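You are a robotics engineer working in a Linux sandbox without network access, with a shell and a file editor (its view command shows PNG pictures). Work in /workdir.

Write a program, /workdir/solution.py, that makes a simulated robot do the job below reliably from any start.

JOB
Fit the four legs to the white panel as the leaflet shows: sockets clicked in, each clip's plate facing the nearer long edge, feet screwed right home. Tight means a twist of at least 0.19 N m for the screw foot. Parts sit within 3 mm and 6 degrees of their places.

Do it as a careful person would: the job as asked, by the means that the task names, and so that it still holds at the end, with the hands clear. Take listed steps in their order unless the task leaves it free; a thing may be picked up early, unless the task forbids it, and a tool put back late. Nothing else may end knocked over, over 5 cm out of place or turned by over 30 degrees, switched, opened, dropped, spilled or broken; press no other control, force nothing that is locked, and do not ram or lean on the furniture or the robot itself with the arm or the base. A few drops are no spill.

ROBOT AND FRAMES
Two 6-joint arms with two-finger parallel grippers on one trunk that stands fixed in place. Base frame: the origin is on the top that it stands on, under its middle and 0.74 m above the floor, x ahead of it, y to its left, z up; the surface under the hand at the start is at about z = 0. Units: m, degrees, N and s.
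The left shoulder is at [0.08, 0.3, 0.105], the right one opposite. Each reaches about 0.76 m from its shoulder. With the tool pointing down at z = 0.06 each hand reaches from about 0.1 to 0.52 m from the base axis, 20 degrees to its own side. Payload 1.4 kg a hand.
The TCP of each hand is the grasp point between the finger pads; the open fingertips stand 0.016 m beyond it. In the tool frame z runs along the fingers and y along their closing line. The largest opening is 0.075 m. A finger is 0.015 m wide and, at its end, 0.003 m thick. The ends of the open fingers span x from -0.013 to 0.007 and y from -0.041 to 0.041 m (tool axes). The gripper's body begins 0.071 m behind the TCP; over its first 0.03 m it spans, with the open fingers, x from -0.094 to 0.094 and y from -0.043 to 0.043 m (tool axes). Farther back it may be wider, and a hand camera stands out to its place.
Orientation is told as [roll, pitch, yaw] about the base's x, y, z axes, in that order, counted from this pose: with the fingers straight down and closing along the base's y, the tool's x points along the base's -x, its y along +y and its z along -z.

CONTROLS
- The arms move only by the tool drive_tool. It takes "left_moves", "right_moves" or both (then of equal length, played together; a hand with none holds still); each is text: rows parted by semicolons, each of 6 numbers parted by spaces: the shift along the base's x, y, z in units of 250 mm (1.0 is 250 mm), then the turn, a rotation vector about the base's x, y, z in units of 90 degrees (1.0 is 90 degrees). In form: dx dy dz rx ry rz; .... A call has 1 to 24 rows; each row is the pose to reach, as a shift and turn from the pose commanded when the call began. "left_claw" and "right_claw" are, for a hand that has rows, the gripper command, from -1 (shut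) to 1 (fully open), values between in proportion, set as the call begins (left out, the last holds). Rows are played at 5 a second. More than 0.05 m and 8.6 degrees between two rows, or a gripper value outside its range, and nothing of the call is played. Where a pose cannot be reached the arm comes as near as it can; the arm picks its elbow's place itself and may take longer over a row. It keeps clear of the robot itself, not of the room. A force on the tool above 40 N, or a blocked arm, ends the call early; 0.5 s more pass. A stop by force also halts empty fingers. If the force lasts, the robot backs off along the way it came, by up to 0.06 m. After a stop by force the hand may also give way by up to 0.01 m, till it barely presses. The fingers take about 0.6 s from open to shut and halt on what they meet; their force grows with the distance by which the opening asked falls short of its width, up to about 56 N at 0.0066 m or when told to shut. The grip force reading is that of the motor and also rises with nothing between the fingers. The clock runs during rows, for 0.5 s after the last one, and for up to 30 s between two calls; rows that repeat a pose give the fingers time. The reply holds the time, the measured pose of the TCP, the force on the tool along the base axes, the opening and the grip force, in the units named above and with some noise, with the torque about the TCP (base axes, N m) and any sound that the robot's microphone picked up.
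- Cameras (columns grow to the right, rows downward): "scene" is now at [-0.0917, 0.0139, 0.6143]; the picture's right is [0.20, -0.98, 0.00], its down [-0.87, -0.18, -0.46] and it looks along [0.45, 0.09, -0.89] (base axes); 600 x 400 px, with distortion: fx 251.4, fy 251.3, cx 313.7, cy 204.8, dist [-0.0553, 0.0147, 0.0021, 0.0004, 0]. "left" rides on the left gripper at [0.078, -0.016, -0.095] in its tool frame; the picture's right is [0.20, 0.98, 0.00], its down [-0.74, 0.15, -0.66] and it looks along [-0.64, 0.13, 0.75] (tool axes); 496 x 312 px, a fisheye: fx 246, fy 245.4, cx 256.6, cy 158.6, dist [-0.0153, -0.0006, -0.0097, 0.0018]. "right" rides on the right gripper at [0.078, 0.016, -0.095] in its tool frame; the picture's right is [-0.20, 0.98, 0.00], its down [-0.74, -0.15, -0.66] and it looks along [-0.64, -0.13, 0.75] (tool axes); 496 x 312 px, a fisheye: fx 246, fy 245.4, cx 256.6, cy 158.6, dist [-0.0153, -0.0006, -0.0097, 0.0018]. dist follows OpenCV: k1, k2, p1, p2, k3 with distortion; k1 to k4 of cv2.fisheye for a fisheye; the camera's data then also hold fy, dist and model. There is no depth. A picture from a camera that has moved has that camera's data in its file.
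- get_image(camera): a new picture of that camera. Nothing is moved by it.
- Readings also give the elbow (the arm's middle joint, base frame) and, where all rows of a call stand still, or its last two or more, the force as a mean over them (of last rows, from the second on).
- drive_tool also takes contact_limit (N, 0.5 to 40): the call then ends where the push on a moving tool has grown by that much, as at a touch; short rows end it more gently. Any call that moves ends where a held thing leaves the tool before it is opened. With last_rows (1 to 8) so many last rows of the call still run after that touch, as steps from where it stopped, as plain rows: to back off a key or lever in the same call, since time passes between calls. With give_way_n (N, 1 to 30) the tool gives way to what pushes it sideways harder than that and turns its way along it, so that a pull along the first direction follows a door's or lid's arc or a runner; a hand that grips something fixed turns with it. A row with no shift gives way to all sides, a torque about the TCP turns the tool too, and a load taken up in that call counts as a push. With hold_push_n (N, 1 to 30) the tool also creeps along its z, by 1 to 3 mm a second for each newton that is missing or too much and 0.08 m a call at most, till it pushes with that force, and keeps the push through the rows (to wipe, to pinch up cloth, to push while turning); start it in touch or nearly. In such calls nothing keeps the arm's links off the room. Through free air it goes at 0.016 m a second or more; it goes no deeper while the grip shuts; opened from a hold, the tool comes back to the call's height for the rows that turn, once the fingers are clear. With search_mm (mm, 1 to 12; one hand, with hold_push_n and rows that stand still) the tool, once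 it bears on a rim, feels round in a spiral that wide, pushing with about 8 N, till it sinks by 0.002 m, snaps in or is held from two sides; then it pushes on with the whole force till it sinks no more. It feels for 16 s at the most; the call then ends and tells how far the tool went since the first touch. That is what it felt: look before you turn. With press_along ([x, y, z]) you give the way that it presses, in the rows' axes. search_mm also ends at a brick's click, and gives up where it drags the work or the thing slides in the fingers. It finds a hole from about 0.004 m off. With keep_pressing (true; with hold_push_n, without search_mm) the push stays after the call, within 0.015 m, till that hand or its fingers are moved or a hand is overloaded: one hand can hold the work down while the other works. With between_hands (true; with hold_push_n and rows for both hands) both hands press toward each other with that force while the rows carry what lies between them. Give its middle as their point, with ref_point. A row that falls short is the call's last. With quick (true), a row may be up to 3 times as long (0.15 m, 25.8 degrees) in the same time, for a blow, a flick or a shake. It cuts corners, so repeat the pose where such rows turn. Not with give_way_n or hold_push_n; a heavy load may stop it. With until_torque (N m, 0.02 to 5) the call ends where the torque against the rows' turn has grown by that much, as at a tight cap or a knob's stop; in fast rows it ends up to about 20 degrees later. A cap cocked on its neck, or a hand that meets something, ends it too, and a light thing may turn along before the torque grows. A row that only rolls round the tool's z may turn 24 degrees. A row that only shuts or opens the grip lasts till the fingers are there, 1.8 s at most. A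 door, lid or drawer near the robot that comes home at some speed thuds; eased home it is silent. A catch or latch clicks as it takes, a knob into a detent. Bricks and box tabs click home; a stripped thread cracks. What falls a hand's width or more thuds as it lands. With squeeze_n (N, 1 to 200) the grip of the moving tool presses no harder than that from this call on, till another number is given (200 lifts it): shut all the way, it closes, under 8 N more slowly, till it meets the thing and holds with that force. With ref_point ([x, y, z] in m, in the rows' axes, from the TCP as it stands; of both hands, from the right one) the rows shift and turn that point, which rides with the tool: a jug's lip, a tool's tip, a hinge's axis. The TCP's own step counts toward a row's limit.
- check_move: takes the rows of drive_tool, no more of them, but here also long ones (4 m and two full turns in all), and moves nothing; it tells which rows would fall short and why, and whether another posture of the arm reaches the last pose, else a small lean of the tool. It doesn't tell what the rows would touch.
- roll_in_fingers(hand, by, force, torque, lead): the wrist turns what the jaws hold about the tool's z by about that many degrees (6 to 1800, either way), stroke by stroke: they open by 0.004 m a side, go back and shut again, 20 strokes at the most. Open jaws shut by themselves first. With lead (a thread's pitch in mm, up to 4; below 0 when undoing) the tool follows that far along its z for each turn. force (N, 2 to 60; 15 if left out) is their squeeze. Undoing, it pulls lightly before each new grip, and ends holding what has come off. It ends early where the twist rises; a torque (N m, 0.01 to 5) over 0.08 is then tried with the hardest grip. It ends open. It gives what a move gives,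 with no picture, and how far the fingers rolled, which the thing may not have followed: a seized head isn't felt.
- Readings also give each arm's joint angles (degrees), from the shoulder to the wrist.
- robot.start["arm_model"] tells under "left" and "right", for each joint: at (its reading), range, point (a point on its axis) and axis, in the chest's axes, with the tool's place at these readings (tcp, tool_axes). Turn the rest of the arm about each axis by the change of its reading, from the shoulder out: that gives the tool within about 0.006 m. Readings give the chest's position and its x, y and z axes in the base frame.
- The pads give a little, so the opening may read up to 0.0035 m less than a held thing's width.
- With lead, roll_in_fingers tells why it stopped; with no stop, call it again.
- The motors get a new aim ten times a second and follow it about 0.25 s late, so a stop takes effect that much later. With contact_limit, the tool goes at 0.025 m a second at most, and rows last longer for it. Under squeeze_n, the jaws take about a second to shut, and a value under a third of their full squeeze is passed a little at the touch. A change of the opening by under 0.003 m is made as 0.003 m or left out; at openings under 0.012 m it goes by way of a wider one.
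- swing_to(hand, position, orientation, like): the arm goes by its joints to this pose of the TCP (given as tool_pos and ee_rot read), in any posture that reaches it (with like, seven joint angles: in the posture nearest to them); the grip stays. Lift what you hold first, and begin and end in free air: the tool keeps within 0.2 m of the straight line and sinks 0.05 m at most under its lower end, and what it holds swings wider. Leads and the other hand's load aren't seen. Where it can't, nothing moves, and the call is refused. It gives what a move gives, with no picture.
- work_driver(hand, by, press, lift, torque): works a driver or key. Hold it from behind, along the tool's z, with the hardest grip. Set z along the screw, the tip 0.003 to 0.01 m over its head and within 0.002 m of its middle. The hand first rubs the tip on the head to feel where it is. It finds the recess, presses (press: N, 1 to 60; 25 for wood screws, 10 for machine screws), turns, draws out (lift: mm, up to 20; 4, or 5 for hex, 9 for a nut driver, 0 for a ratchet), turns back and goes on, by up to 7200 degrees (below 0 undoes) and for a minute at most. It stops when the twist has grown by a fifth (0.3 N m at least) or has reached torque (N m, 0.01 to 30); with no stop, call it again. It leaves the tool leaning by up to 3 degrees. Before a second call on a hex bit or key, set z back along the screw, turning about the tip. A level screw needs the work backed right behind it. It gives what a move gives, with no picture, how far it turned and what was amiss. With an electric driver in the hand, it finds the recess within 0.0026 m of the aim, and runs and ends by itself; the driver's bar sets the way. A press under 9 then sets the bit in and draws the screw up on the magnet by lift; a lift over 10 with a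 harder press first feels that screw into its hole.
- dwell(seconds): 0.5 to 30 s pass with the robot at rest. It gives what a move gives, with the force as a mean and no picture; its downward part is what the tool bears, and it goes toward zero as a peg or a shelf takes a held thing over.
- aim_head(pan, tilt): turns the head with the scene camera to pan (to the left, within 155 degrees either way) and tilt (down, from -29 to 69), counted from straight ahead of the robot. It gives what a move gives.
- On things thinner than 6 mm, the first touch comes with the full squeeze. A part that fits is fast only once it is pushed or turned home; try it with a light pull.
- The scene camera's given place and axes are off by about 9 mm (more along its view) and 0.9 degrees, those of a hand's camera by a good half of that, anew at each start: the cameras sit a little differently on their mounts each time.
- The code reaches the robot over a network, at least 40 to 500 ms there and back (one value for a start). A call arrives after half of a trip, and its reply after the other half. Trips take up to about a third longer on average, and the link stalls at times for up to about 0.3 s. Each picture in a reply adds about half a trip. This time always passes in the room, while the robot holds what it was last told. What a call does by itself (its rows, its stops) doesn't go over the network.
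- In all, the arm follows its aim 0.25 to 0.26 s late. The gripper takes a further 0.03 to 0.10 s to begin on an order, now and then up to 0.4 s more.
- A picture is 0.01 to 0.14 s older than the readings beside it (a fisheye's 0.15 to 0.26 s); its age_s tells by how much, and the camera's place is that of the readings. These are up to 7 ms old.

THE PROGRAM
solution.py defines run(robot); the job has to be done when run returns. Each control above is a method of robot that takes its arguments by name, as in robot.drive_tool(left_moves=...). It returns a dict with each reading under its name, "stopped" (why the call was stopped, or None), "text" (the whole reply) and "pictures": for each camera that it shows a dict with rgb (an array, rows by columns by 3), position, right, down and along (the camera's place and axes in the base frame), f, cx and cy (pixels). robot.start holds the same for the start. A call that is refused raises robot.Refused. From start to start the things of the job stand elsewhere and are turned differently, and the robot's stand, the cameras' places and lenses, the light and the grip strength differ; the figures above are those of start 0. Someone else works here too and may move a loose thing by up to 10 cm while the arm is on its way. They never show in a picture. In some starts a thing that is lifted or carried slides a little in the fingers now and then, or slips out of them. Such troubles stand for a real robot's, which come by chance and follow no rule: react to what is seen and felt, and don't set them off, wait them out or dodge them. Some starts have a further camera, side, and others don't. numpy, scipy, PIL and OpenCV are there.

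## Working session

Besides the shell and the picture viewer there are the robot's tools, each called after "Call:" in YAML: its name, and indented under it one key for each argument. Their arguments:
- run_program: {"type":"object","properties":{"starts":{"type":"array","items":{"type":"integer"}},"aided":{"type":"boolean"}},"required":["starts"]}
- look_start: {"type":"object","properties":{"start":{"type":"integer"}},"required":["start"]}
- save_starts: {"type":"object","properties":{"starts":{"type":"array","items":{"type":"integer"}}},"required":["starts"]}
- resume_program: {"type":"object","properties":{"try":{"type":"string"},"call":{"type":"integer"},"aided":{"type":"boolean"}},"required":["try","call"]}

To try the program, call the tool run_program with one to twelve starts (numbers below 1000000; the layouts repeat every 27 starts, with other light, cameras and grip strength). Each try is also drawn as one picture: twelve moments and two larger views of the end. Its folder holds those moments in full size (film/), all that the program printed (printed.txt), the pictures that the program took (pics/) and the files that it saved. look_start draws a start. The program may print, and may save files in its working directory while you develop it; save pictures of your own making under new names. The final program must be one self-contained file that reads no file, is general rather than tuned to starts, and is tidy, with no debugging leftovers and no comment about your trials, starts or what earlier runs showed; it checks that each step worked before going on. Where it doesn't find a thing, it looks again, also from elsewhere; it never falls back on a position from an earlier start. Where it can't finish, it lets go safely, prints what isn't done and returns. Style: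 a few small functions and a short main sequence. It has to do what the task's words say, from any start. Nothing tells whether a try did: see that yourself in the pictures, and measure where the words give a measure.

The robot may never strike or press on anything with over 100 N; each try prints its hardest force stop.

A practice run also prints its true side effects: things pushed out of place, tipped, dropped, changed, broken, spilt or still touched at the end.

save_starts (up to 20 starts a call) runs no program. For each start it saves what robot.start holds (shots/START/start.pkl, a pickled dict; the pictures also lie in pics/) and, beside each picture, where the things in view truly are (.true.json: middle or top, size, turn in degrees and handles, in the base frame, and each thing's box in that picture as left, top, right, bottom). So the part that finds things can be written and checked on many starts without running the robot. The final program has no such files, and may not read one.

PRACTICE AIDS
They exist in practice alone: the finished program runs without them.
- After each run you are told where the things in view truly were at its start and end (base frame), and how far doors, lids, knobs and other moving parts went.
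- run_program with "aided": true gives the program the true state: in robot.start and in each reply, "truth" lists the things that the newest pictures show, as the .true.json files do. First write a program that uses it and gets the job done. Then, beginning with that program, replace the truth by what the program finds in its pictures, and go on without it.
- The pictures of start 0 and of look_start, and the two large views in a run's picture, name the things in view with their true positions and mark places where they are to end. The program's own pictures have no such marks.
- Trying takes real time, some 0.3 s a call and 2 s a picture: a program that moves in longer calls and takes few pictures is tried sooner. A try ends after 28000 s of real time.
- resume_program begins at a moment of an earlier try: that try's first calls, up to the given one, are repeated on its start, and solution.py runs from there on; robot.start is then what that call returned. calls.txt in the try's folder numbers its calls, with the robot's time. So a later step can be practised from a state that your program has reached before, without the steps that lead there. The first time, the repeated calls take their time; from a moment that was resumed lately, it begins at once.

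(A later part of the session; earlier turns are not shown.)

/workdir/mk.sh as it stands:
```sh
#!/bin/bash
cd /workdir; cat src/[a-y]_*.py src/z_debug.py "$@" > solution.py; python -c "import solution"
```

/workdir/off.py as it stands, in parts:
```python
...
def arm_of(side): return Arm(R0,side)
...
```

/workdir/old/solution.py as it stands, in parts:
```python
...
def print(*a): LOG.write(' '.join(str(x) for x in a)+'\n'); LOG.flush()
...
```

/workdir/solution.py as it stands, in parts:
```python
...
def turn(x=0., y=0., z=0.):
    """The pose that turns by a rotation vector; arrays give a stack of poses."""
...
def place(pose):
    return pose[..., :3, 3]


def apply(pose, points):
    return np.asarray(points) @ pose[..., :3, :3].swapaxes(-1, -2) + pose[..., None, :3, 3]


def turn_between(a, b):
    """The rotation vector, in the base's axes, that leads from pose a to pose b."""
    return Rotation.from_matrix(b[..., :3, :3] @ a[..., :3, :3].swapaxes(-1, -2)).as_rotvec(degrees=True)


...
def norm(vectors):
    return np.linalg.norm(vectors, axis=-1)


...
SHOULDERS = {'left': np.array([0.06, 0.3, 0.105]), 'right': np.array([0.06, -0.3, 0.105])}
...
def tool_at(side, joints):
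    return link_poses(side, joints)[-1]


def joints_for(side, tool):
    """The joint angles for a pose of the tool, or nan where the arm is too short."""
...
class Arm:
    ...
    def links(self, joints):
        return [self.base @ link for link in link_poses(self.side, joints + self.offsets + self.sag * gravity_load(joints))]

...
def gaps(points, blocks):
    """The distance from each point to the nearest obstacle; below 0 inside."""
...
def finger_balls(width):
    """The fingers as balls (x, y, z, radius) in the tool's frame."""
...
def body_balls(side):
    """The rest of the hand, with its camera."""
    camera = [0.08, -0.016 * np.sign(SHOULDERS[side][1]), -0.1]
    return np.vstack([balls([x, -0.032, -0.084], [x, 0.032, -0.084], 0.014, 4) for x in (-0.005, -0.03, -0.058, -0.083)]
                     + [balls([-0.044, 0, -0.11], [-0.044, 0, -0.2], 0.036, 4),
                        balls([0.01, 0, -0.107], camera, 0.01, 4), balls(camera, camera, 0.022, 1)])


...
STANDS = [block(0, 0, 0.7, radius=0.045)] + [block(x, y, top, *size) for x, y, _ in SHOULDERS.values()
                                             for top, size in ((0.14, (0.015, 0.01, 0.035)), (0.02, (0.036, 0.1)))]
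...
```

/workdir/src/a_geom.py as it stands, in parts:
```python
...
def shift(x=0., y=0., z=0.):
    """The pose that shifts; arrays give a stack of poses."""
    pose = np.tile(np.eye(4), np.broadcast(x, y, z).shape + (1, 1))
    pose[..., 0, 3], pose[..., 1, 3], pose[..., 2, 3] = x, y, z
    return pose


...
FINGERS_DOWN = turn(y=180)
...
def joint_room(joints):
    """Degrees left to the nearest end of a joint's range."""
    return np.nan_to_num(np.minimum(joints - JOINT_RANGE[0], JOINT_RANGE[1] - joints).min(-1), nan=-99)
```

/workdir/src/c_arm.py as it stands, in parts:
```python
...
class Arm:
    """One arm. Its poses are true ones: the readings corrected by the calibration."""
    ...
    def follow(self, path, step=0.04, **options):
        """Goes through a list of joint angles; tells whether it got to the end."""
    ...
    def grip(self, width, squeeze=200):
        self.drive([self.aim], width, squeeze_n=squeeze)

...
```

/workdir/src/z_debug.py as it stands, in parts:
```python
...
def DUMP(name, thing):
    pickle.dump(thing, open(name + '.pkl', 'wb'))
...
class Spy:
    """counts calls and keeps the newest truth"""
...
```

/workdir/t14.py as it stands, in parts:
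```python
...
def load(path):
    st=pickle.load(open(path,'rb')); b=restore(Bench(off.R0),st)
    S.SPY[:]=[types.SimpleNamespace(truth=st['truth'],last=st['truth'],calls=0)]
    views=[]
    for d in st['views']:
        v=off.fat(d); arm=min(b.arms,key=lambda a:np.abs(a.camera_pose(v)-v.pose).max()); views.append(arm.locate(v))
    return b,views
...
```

Call:
run_program:
  starts: [12]
  aided: true

```text
start 12: the program ran to its end; ended at 84 s after 269 calls; force stops 0; side effects: none; picture: runs/029_start12/film.png
truly, at the start (base frame, m): leg tube middle [0.449, 0.416, 0.048], turned -33.0 degrees; plinth clip middle [0.259, 0.005, 0.035], turned -90.0 degrees; plinth clip middle [0.286, -0.074, 0.039], turned -51.0 degrees; leg tube middle [0.201, 0.629, 0.048], turned 20.0 degrees; plinth clip middle [0.365, -0.084, 0.035], turned 99.0 degrees; leg tube middle [0.014, 0.474, 0.048], turned -21.0 degrees; plinth clip middle [0.259, -0.22, 0.035], turned -90.0 degrees; leg socket middle [0.265, 0.495, 0.034], turned -90.0 degrees; screw foot middle [0.142, 0.07, 0.019], turned 170.0 degrees; leg socket middle [0.414, 0.542, 0.022], turned 130.0 degrees; screw foot middle [0.437, 0.036, 0.019], turned 38.0 degrees; leg socket middle [0.265, 0.645, 0.034], turned -90.0 degrees; screw foot middle [0.172, -0.235, 0.019], turned -4.0 degrees; leg socket middle [0.363, 0.727, 0.034], turned 23.0 degrees; screw foot middle [0.402, -0.272, 0.02], turned 138.0 degrees; leaflet middle [0.608, 0.209, 0.133], turned -84.0 degrees
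truly, at the end (base frame, m): leg tube middle [0.449, 0.416, 0.048], turned -33.0 degrees; plinth clip middle [0.259, 0.005, 0.035], turned -90.0 degrees; plinth clip middle [0.286, -0.074, 0.039], turned -51.0 degrees; leg tube middle [0.201, 0.629, 0.048], turned 20.0 degrees; plinth clip middle [0.365, -0.084, 0.035], turned 99.0 degrees; leg tube middle [0.014, 0.474, 0.048], turned -21.0 degrees; plinth clip middle [0.259, -0.22, 0.035], turned -90.0 degrees; leg socket middle [0.265, 0.495, 0.034], turned -90.0 degrees; screw foot middle [0.142, 0.07, 0.019], turned 170.0 degrees; leg socket middle [0.414, 0.542, 0.022], turned 130.0 degrees; screw foot middle [0.437, 0.036, 0.019], turned 38.0 degrees; leg socket middle [0.265, 0.645, 0.034], turned -90.0 degrees; screw foot middle [0.172, -0.235, 0.019], turned -4.0 degrees; leg socket middle [0.363, 0.727, 0.034], turned 23.0 degrees; screw foot middle [0.402, -0.272, 0.02], turned 138.0 degrees; leaflet middle [0.608, 0.209, 0.133], turned -84.0 degrees
t: 6.4
left_tool_pos: [0.3213, 0.1281, 0.095]
left_ee_rot: [-6.0, -12.9, -37.8]
left_wrist_force: [-0.6, 0.4, 0.8]
left_torque: [0.01, -0.01, -0.02]
left_grip_width: 0.0751
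left_gripper_force: 0.0
left_joint angles: [30.4, 7.5, 0.0, 102.7, 57.7, 82.4, -7.3]
left_elbow: [0.107, 0.2718, 0.367]
right_tool_pos: [0.3975, -0.2956, 0.1206]
right_ee_rot: [0.4, 1.6, 0.0]
right_wrist_force: [1.0, 0.0, 0.5]
right_torque: [-0.01, 0.01, 0.01]
right_grip_width: 0.0751
right_gripper_force: 0.0
right_joint angles: [0.5, 26.2, 0.0, 73.5, 81.9, 89.6, 0.4]
right_elbow: [0.197, -0.299, 0.3418]
chest position: [-0
[-0.01 -0.03  0.05 -0.04 -0.02 -0.11]
2 [-0.2   0.59 -0.24  0.49  0.2   0.04]
refused row 1 steps farther than a row can; nothing moved
```

```bash
cd /workdir; cat > t19.py <<'E'
import pickle,off,numpy as np,collections,re
from solution import *
D=pickle.load(open('runs/029_start12/selfs.pkl','rb')); arm=off.arm_of('left')
print(collections.Counter(re.sub(r'[-\d.]+','#',t)[:150] for q,t in D))
R=[]
for q,t in D:
    L=arm.links(q); sh=np.vstack([finger_balls(0.04),body_balls('left')]); P=apply(L[-1],sh[:,:3])
    g=(gaps(P+[0,0,1],[[x,y,z+1,*r] for x,y,z,*r in STANDS])-sh[:,3]).min()
    U=apply(L[1],np.linspace([0,0,-0.264],[0,0,0],12)); u=(norm(P[:,None]-U)-sh[:,3:]).min()
    R.append((g*1000,u*1000,'no clear' in t,'short' in t,q))
for g,u,c,s,q in sorted(R,key=lambda r:r[0]):
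    if (c and g>-8) or (not c and g<3): print('%.0f %.0f'%(g,u),c,s,q.round())
E
python t19.py | cut -c1-900 | head -70
```

```text
Counter({"left hand would fall short: row # (row #: the arm would meet the robot's body; short by # m and # degrees; no clear posture reaches the last pose from": 130, 'every row is in reach': 111, "left hand would fall short: row # (row #: the arm would meet the robot's body; short by # m and # degrees; another posture of the arm reaches the last": 16, 'left hand would fall short: row # (row #: joint # at its end (# is at the shoulder); short by # m and # degrees; another posture of the arm reaches th': 2, 'left hand would fall short: row # (row #: joint # at its end (# is at the shoulder); short by # m and # degrees; no clear posture reaches the last pos': 1})
-13 152 False False [ -64.  -18.  150.   12.   22. -106.]
-10 45 False True [ 40. -55. 150.  55. -39.  20.]
-9 37 False True [ 57. -40. 139.  53. -15. -10.]
-7 36 True True [-69. -17. 151.  82.  43. -17.]
-7 30 True True [ 32. -27. 171.  42.  49. -19.]
-6 25 True True [-47. -40. 154.  64.  18.  59.]
-6 67 True True [-66. -36. 164.  20. -49.  -4.]
-6 60 False True [ 63. -32. 158.  48.   3.  63.]
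-5 33 True True [-16. -17. 154.  62.  27. -22.]
-5 162 True True [-59. -16. 148.  16.  48. -86.]
-5 35 True True [ 12. -35. 166.  52. -41.  83.]
-4 47 True True [ 34. -28. 162.  53. -38.  31.]
-3 37 True True [-29. -50. 154.  45.  14.  37.]
-3 34 True True [ -23.   -8.  149.   76.  -40. -101.]
-2 63 True True [ 54. -11. 146.  64.  -5.  66.]
-2 59 True True [-20. -54. 168.  28. -23. -27.]
4 39 True True [ 36. -28. 153.  64. -29.  94.]
6 51 True True [-22. -54. 168.  34.  34. 102.]
6 40 True True [ 53. -29. 135.  86. -18. -70.]
6 48 True True [ -5. -27. 147.  51.   7. -18.]
6 96 True True [-58. -13. 160.  28.  38. -97.]
7 49 True True [-37. -49. 160.  27. -33.  16.]
8 118 True True [-58. -25. 153.  34.  42. -76.]
8 49 True True [-48. -35. 143.  48.  32.  -1.]
9 65 True True [ -23.  -22.  166.   29.   49. -102.]
11 53 True True [ 27. -26. 157.  50.  -4. -47.]
12 45 True True [-22. -14. 141.  82. -19.  56.]
12 40 True True [ 66. -42. 153.  68. -35.  81.]
12 99 True True [-65.  -6. 162.  19.  35. -53.]
14 54 True True [ 32. -42. 143.  69.  20.  72.]
14 54 True True [-49. -44. 141.  75.  15. -50.]
14 47 True True [-53. -14. 135.  63.  49.  44.]
15 58 True True [ 14. -48. 136.  75.  -3. -36.]
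17 62 True True [ 13. -38. 137.  78. -27.  27.]
18 65 True True [ 50. -48. 144.  40.  29.  -8.]
18 90 True True [-65.  -8. 141.  64.  10. -74.]
19 62 True True [-59. -39. 171.  15.  42. -49.]
19 49 True True [ 29. -20. 140.  73. -18.  27.]
19 63 True True [-69. -29. 136.  77. -17.  36.]
20 56 True True [-57. -21. 143.  72. -32. -70.]
21 56 True True [-46. -13. 141.  53.  27.  -5.]
22 19 True True [-46. -30. 135.  73.  -3.  12.]
23 69 True True [-57. -55. 133.  85. -24.  73.]
24 68 True True [-50. -54. 140.  68.  11. -39.]
24 60 True True [  8. -36. 151.  55. -16. -43.]
26 72 True True [-50. -18. 153.  43. -36.  36.]
28 73 True True [-39. -40. 166.  25.  18. -98.]
28 89 True True [ 62. -49. 164.  15. -12. -15.]
28 71 True True [ 69. -19. 134.  80.  21. -37.]
30 81 True True [-68. -48. 161.  35.   6. -98.]
31 71 True True [  8. -44. 139.  68.  11. -40.]
32 78 True True [ -8. -52. 133.  79.  10. -88.]
34 76 True True [-23. -47. 141.  71. -27. -99.]
37 75 True True [-53. -36. 144.  60. -16. -55.]
39 84 True True [-45. -42. 163.  27.  33.  54.]
40 86 True True [ 35. -30. 136.  78.  37. -26.]
41 115 True True [-43. -12. 147.  47.  40. -91.]
49 69 True True [-24. -26. 121.  86.  15.  -8.]
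66 111 True True [-53. -34. 151.  39.  21. -59.]
```

```bash
cd /workdir; cat > t19.py <<'E'
import pickle,off,numpy as np,collections,re
from solution import *
from scipy.optimize import minimize
D=pickle.load(open('runs/029_start12/selfs.pkl','rb')); arm=off.arm_of('left')
D=[(q,t) for q,t in D if 'joint' not in t]
Q=np.array([q for q,t in D]); bad=np.array(['no clear' in t for q,t in D]); short=np.array(['short' in t for q,t in D])
# points on the boundary: where the row stopped
start=tool_at('left',np.array([-33,5,100,55,5,5.])); B=[]
for q,t in D:
    m=re.search(r'short by ([\d.]+) m and ([\d.]+) deg',t)
    if m:
        P=tool_at('left',q); way=place(P)-place(start); f=1-float(m[1])/norm(way); g=1-float(m[2])/norm(turn_between(start,P))
        T=turn(*g*turn_between(start,P))@start; T[:3,3]=place(start)+f*way
        if abs(f-g)<0.1: B.append(joints_for('left',T))
B=np.array(B); print(len(B))
sh=np.vstack([finger_balls(0.075),body_balls('left')])
for q in B[np.argsort(B[:,5])][::3]:
    L=arm.links(q); P=apply(L[-1],sh[:,:3]); r=norm((P-SHOULDERS['left'])[:,:2])-sh[:,3]; k=r.argmin()
    U=apply(L[1],np.linspace([0,0,-0.264],[0,0,0],12)); u=(norm(P[:,None]-U)-sh[:,3:]); i,j=np.unravel_index(u.argmin(),u.shape)
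    print(q.round().astype(int),'axis %.0f'%(1000*r[k]),(1000*sh[k,:3]).astype(int),'z %.0f'%(1000*P[k,2]),'upper %.0f'%(u.min()*1000),j,'tcp',(1000*(place(L[-1])-SHOULDERS['left']*[1,1,0])).astype(int))
E
python t19.py | cut -c1-200
```

```text
146
[ -1  -7 132  76  27 -90] axis 96 [-82  50 -55] z 116 upper 77 0 tcp [ 149 -115   86]
[-36 -11 138  74 -36 -78] axis 83 [ -5  50 -55] z 118 upper 66 0 tcp [126 -13  50]
[-30 -27 141  66 -31 -77] axis 84 [ -5  50 -55] z 111 upper 66 0 tcp [144 -27  55]
[-15 -41 131  69   8 -74] axis 70 [ -44    0 -200] z 326 upper 99 0 tcp [ 139 -106  142]
[-27 -16 131  76 -20 -66] axis 87 [ -5  50 -55] z 141 upper 73 0 tcp [122 -41  72]
[-28 -30 138  74 -28 -63] axis 70 [ -5  50 -55] z 140 upper 62 0 tcp [118 -12  76]
[-53 -21 140  68 -31 -60] axis 86 [ -5  50 -55] z 122 upper 72 0 tcp [113 -61  54]
[-50 -30 146  41  20 -52] axis 116 [ -44    0 -200] z 238 upper 118 0 tcp [  53 -206   65]
[-54  -6 129  66   1 -51] axis 126 [ -5  50 -55] z 111 upper 106 0 tcp [  66 -156   51]
[ -9  -8 129  77  10 -49] axis 97 [ -5  50 -55] z 135 upper 80 0 tcp [115 -80  79]
[-46 -15 135  67  -3 -48] axis 95 [ -5  50 -55] z 113 upper 75 0 tcp [  74 -112   52]
[ -9 -25 142  59 -30 -45] axis 84 [  80  -16 -100] z 100 upper 68 0 tcp [147  31  50]
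[  3 -42 138  66   9 -40] axis 70 [ -44    0 -200] z 297 upper 68 0 tcp [137 -49 103]
[-41 -21 143  58 -14 -37] axis 81 [  80  -16 -100] z 111 upper 67 0 tcp [106 -74  28]
[-44  -9 132  77 -11 -33] axis 78 [  80  -16 -100] z 170 upper 70 0 tcp [ 76 -62  67]
[-41 -28 132  68  11 -32] axis 92 [  80  -16 -100] z 202 upper 92 0 tcp [  73 -137  103]
[-43 -44 136  63  13 -27] axis 67 [ -44    0 -200] z 307 upper 87 0 tcp [  67 -138  116]
[ -3 -39 162  23  -7 -24] axis 79 [ -44    0 -200] z 194 upper 83 0 tcp [193  -8   5]
[-26 -23 138  57   1 -23] axis 78 [  80  -16 -100] z 147 upper 72 1 tcp [132 -86  56]
[-27 -35 153  28 -16 -21] axis 92 [  80  -16 -100] z 71 upper 80 0 tcp [203 -66  39]
[-28 -22 125  72 -21 -19] axis 58 [  80  -16 -100] z 186 upper 64 2 tcp [155 -30 114]
[-21  -9 131  75   8 -17] axis 70 [  80  -16 -100] z 194 upper 66 3 tcp [ 89 -73  73]
[-28 -20 128  63  -8 -11] axis 70 [  80  -16 -100] z 173 upper 69 2 tcp [161 -69  91]
[-21 -16 137  44  20  -8] axis 94 [  80  -16 -100] z 132 upper 80 0 tcp [ 165 -131   50]
[-43 -16 137  41 -14  -3] axis 94 [  80  -16 -100] z 108 upper 74 0 tcp [ 185 -121   44]
[-39 -12 124  77  20  -3] axis 62 [  80  -16 -100] z 220 upper 65 4 tcp [  69 -129  108]
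[-26 -13 126  68  -6  -3] axis 66 [  80  -16 -100] z 181 upper 62 2 tcp [154 -60  82]
[-19 -11 119  85  -2  -2] axis 49 [  80  -16 -100] z 237 upper 53 5 tcp [117 -37 122]
[-27 -13 126  63   7  -1] axis 75 [  80  -16 -100] z 176 upper 70 2 tcp [152 -98  80]
[ -4 -39 142  34   6   1] axis 89 [  80  -16 -100] z 130 upper 73 0 tcp [235 -32 111]
[-52 -29 150  25 -31   3] axis 88 [  80  -16 -100] z 79 upper 72 0 tcp [ 203 -116   57]
[-25  -8 130  61 -17   3] axis 70 [  80  -16 -100] z 153 upper 57 2 tcp [173 -26  57]
[ -7 -36 152  26   4   5] axis 77 [  80  -16 -100] z 79 upper 61 0 tcp [222 -33  50]
[-23 -18 124  77   1   6] axis 37 [  80  -16 -100] z 212 upper 48 4 tcp [123 -51 106]
[-36 -13 130  56  20   7] axis 82 [  80  -16 -100] z 154 upper 71 1 tcp [ 128 -155   70]
[-35 -29 142  34 -20  10] axis 92 [  80  -16 -100] z 116 upper 74 0 tcp [225 -78  83]
[-14 -17 130  62  12  14] axis 60 [  80  -16 -100] z 165 upper 55 2 tcp [160 -63  75]
[-34  -8 131  58  19  17] axis 74 [  80  -16 -100] z 142 upper 58 1 tcp [ 122 -132   48]
[-25  -7 133  72  -8  25] axis 58 [  80  -16 -100] z 180 upper 50 3 tcp [115  -8  57]
[  2 -23 124  83   5  28] axis 36 [  80  -16 -100] z 226 upper 56 4 tcp [113  11 122]
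[-50 -17 152  43 -36  36] axis 79 [  80  -16 -100] z 130 upper 73 1 tcp [174 -22  32]
[-10 -16 131  76  -2  41] axis 76 [  80  -16 -100] z 193 upper 66 0 tcp [120  13  79]
[-15 -18 144  69 -22  45] axis 60 [ -5 -50 -55] z 101 upper 43 0 tcp [106  65  58]
[-37 -25 140  57  17  47] axis 80 [  80  -16 -100] z 123 upper 67 0 tcp [ 117 -110   50]
[-14 -16 139  69  -3  53] axis 75 [ -5 -50 -55] z 107 upper 55 0 tcp [120  15  48]
[-51  -7 137  79 -37  64] axis 81 [-82 -50 -55] z 96 upper 62 0 tcp [169   0 104]
[-36 -17 140  60   4  77] axis 101 [ -5 -50 -55] z 91 upper 82 0 tcp [145 -67  33]
[-28 -49 164  29  28  86] axis 59 [ -44    0 -200] z 193 upper 76 0 tcp [ 163 -131   30]
[-35 -45 160  33   3 113] axis 66 [ -44    0 -200] z 207 upper 88 0 tcp [ 198 -101   43]
```

```bash
cd /workdir; cat > x16.py <<'E'
def run(robot):
    import os, re
    n = int(os.getcwd().split('_start')[-1]); arm = Arm(Spy(robot), 'left'); rng = np.random.default_rng(n); S = []
    Q = np.array([0, -5, 100, 70, 0, 0.]); arm.follow([Q]); arm.grip(0.075 if n % 2 else 0.04); start = tool_at('left', Q)
    while len(S) < 700:
        R = turn(x=rng.uniform(-30, 30)) @ turn(y=-rng.uniform(-25, 45)) @ turn(z=rng.uniform(-112, 112)) @ FINGERS_DOWN; z = rng.uniform(-0.03, 0.2)
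        if len(S) % 4:
            F = shift(0.06, 0.3, z) @ turn(z=rng.uniform(-45, 135)); A, B = F @ shift(0.3) @ R, F @ shift(0.06) @ R
        else:
            y = rng.uniform(-0.15, 0.15); b = np.degrees(np.arctan2(y - 0.3, 0.06)); A, B = shift(0.25, y, z) @ turn(z=b) @ R, shift(0.0, y, z) @ turn(z=b) @ R
        mid = A.copy(); mid[:3, 3] = (place(A) + place(B)) / 2
        q = joints_for('left', np.array([A, mid]))
        if joint_room(q).min() < 2: continue
        poses = np.vstack([tool_at('left', np.linspace(Q, q[0], 7)[1:]), [B]])
        rows = np.hstack([(place(poses) - place(start)) / 0.25, turn_between(start, poses) / 90])
        S.append((A, B, robot.check_move(left_moves='; '.join(' '.join('%.5f' % v for v in row) for row in rows))['text']))
    DUMP('selfs', S)
E
./mk.sh x16.py
```

```text
(no output)
```

Call:
run_program:
  starts: [12,17]
  aided: true

```text
start 12: the program ran to its end; ended at 201 s after 702 calls; force stops 0; side effects: none; picture: runs/030_start12/film.png
truly, at the start (base frame, m): leg tube middle [0.449, 0.416, 0.048], turned -33.0 degrees; plinth clip middle [0.259, 0.005, 0.035], turned -90.0 degrees; plinth clip middle [0.286, -0.074, 0.039], turned -51.0 degrees; leg tube middle [0.201, 0.629, 0.048], turned 20.0 degrees; plinth clip middle [0.365, -0.084, 0.035], turned 99.0 degrees; leg tube middle [0.014, 0.474, 0.048], turned -21.0 degrees; plinth clip middle [0.259, -0.22, 0.035], turned -90.0 degrees; leg socket middle [0.265, 0.495, 0.034], turned -90.0 degrees; screw foot middle [0.142, 0.07, 0.019], turned 170.0 degrees; leg socket middle [0.414, 0.542, 0.022], turned 130.0 degrees; screw foot middle [0.437, 0.036, 0.019], turned 38.0 degrees; leg socket middle [0.265, 0.645, 0.034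], turned -90.0 degrees; screw foot middle [0.172, -0.235, 0.019], turned -4.0 degrees; leg socket middle [0.363, 0.727, 0.034], turned 23.0 degrees; screw foot middle [0.402, -0.272, 0.02], turned 138.0 degrees; leaflet middle [0.608, 0.209, 0.133], turned -84.0 degrees
truly, at the end (base frame, m): leg tube middle [0.449, 0.416, 0.048], turned -33.0 degrees; plinth clip middle [0.259, 0.005, 0.035], turned -90.0 degrees; leg tube middle [0.185, 0.393, 0.048], turned 39.0 degrees; plinth clip middle [0.286, -0.074, 0.039], turned -51.0 degrees; plinth clip middle [0.365, -0.084, 0.035], turned 99.0 degrees; leg tube middle [0.014, 0.474, 0.048], turned -21.0 degrees; plinth clip middle [0.259, -0.22, 0.035], turned -90.0 degrees; leg socket middle [0.265, 0.495, 0.034], turned -90.0 degrees; screw foot middle [0.142, 0.07, 0.019], turned 170.0 degrees; leg socket middle [0.414, 0.542, 0.022], turned 130.0 degrees; screw foot middle [0.437, 0.036, 0.019], turned 38.0 degrees; screw foot middle [0.172, -0.235, 0.019], turned -4.0 degrees; leg socket middle [0.363, 0.727, 0.034], turned 23.0 degrees; screw foot middle [0.402, -0.272, 0.02], turned 138.0 degrees; leaflet middle [0.608, 0.209, 0.133], turned -84.0 degrees

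start 17: the program ran to its end; ended at 55 s after 702 calls; force stops 0; side effects: none; picture: runs/030_start17/film.png
truly, at the start (base frame, m): leg tube middle [0.476, 0.363, 0.048], turned 44.0 degrees; plinth clip middle [0.259, -0.145, 0.035], turned -90.0 degrees; leg tube middle [0.073, 0.506, 0.048], turned -152.0 degrees; plinth clip middle [0.262, -0.221, 0.035], turned -88.0 degrees; leg tube middle [0.514, 0.519, 0.048], turned -113.0 degrees; plinth clip middle [0.261, -0.294, 0.035], turned -93.0 degrees; leg tube middle [0.411, 0.464, 0.048], turned 156.0 degrees; plinth clip middle [0.259, -0.37, 0.035], turned -90.0 degrees; leg socket middle [0.196, 0.331, 0.02], turned 39.0 degrees; screw foot middle [0.43, -0.176, 0.019], turned 26.0 degrees; leg socket middle [0.205, 0.417, 0.022], turned -118.0 degrees; screw foot middle [0.424, -0.34, 0.019], turned 76.0 degrees; leg socket middle [0.265, 0.495, 0.034], turned -90.0 degrees; screw foot middle [0.148, -0.085, 0.019], turned 98.0 degrees; screw foot middle [0.154, -0.248, 0.019], turned -148.0 degrees; leaflet middle [0.642, 0.066, 0.133], turned -72.0 degrees
truly, at the end (base frame, m): leg tube middle [0.476, 0.363, 0.048], turned 44.0 degrees; plinth clip middle [0.259, -0.145, 0.035], turned -90.0 degrees; leg tube middle [0.073, 0.506, 0.048], turned -152.0 degrees; plinth clip middle [0.262, -0.221, 0.035], turned -88.0 degrees; leg tube middle [0.514, 0.519, 0.048], turned -113.0 degrees; plinth clip middle [0.261, -0.294, 0.035], turned -93.0 degrees; leg tube middle [0.411, 0.464, 0.048], turned 156.0 degrees; plinth clip middle [0.259, -0.37, 0.035], turned -90.0 degrees; leg socket middle [0.196, 0.331, 0.02], turned 39.0 degrees; screw foot middle [0.43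, -0.176, 0.019], turned 26.0 degrees; leg socket middle [0.205, 0.417, 0.022], turned -118.0 degrees; screw foot middle [0.424, -0.34, 0.019], turned 76.0 degrees; leg socket middle [0.265, 0.495, 0.034], turned -90.0 degrees; screw foot middle [0.148, -0.085, 0.019], turned 98.0 degrees; screw foot middle [0.154, -0.248, 0.019], turned -148.0 degrees; leaflet middle [0.642, 0.066, 0.133], turned -72.0 degrees
```

```bash
cd /workdir; python - <<'E'
import pickle,collections,re
D=pickle.load(open('runs/030_start12/selfs.pkl','rb'))
for k,v in collections.Counter(re.sub(r'(short by|turned by).*','',t)[:150] for a,b,t in D).most_common(8): print(v,k)
print([re.findall(r'short by ([\d.]+)',t) for a,b,t in D[:30]])
E
```

```text
490 left hand would fall short: row 7 (row 7: the arm would meet the robot's body; 
125 left hand would fall short: row 7 (row 7: joint 4 at its end (1 is at the shoulder); 
44 every row is in reach
14 left hand would fall short: row 6, 7 (row 6: joint 6 at its end (1 is at the shoulder); 
10 left hand would fall short: row 7 (row 7: joint 6 at its end (1 is at the shoulder); 
5 left hand would fall short: row 7 (row 7: joint 1 at its end (1 is at the shoulder); 
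4 left hand would fall short: row 7 (row 7: the arm can't take that pose from this posture; 
3 left hand would fall short: row 6, 7 (row 6: joint 4 at its end (1 is at the shoulder); 
[['0.126'], ['0.045'], ['0.067'], ['0.067'], [], ['0.076'], ['0.07'], ['0.074'], ['0.008'], ['0.038'], ['0.04'], ['0.03'], [], ['0.076'], ['0.045'], ['0.039'], ['0.021'], ['0.039'], ['0.064'], ['0.043'], ['0.005'], ['0.129'], ['0.067'], ['0.011'], ['0.034'], ['0.125'], ['0.094'], ['0.067'], ['0.02'], ['0.043']]
```

```bash
cd /workdir; ls; ls src; wc -l src/*; ls runs | tail -20
```

```text
an1.py
bot0.py
cal1.py
cal2.py
cal3.py
cal4.py
cal5.py
cal6.py
cal7.py
cal8.py
cal9.py
cal_0.pkl
cal_26.pkl
cal_8.pkl
ed.py
exp1.py
exp2.py
exp3.py
geo1.py
kin0.py
lib0.py
loose_0.pkl
loose_12.pkl
loose_17.pkl
loose_5.pkl
mk.sh
mock.py
off.py
old
pics
runs
sh.py
shots
solution.py
src
start0
t1.py
t10.py
t11.py
t12.py
t13.py
t14.py
t15.py
t16.py
t17.py
t18.py
t19.py
t2.py
t3.py
t4.py
t5.py
t6.py
t7.py
t8.py
t9.py
tip1.py
tools.py
v
x1.py
x10.py
x11.py
x12.py
x13.py
x14.py
x15.py
x16.py
x2.py
x3.py
x4.py
x5.py
x6.py
x7.py
x7a.py
x8.py
x9.py
x9a.py
a_geom.py
b_view.py
c_arm.py
d_room.py
e_cal.py
f_parts.py
g_grasp.py
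h_survey.py
i_bench.py
j_plan.py
k_carry.py
l_fit.py
z_debug.py
  114 src/a_geom.py
   75 src/b_view.py
  150 src/c_arm.py
   84 src/d_room.py
  154 src/e_cal.py
  135 src/f_parts.py
   86 src/g_grasp.py
   83 src/h_survey.py
   75 src/i_bench.py
   45 src/j_plan.py
   93 src/k_carry.py
  109 src/l_fit.py
   47 src/z_debug.py
 1250 total
017_start12
018_start12
019_start12
020_start12
021_start12
022_start12
023_start12
024_start0
024_start12
024_start17
024_start5
025_start12
026_start12
027_start12
027_start5
028_start12
028_start17
029_start12
030_start12
030_start17
```

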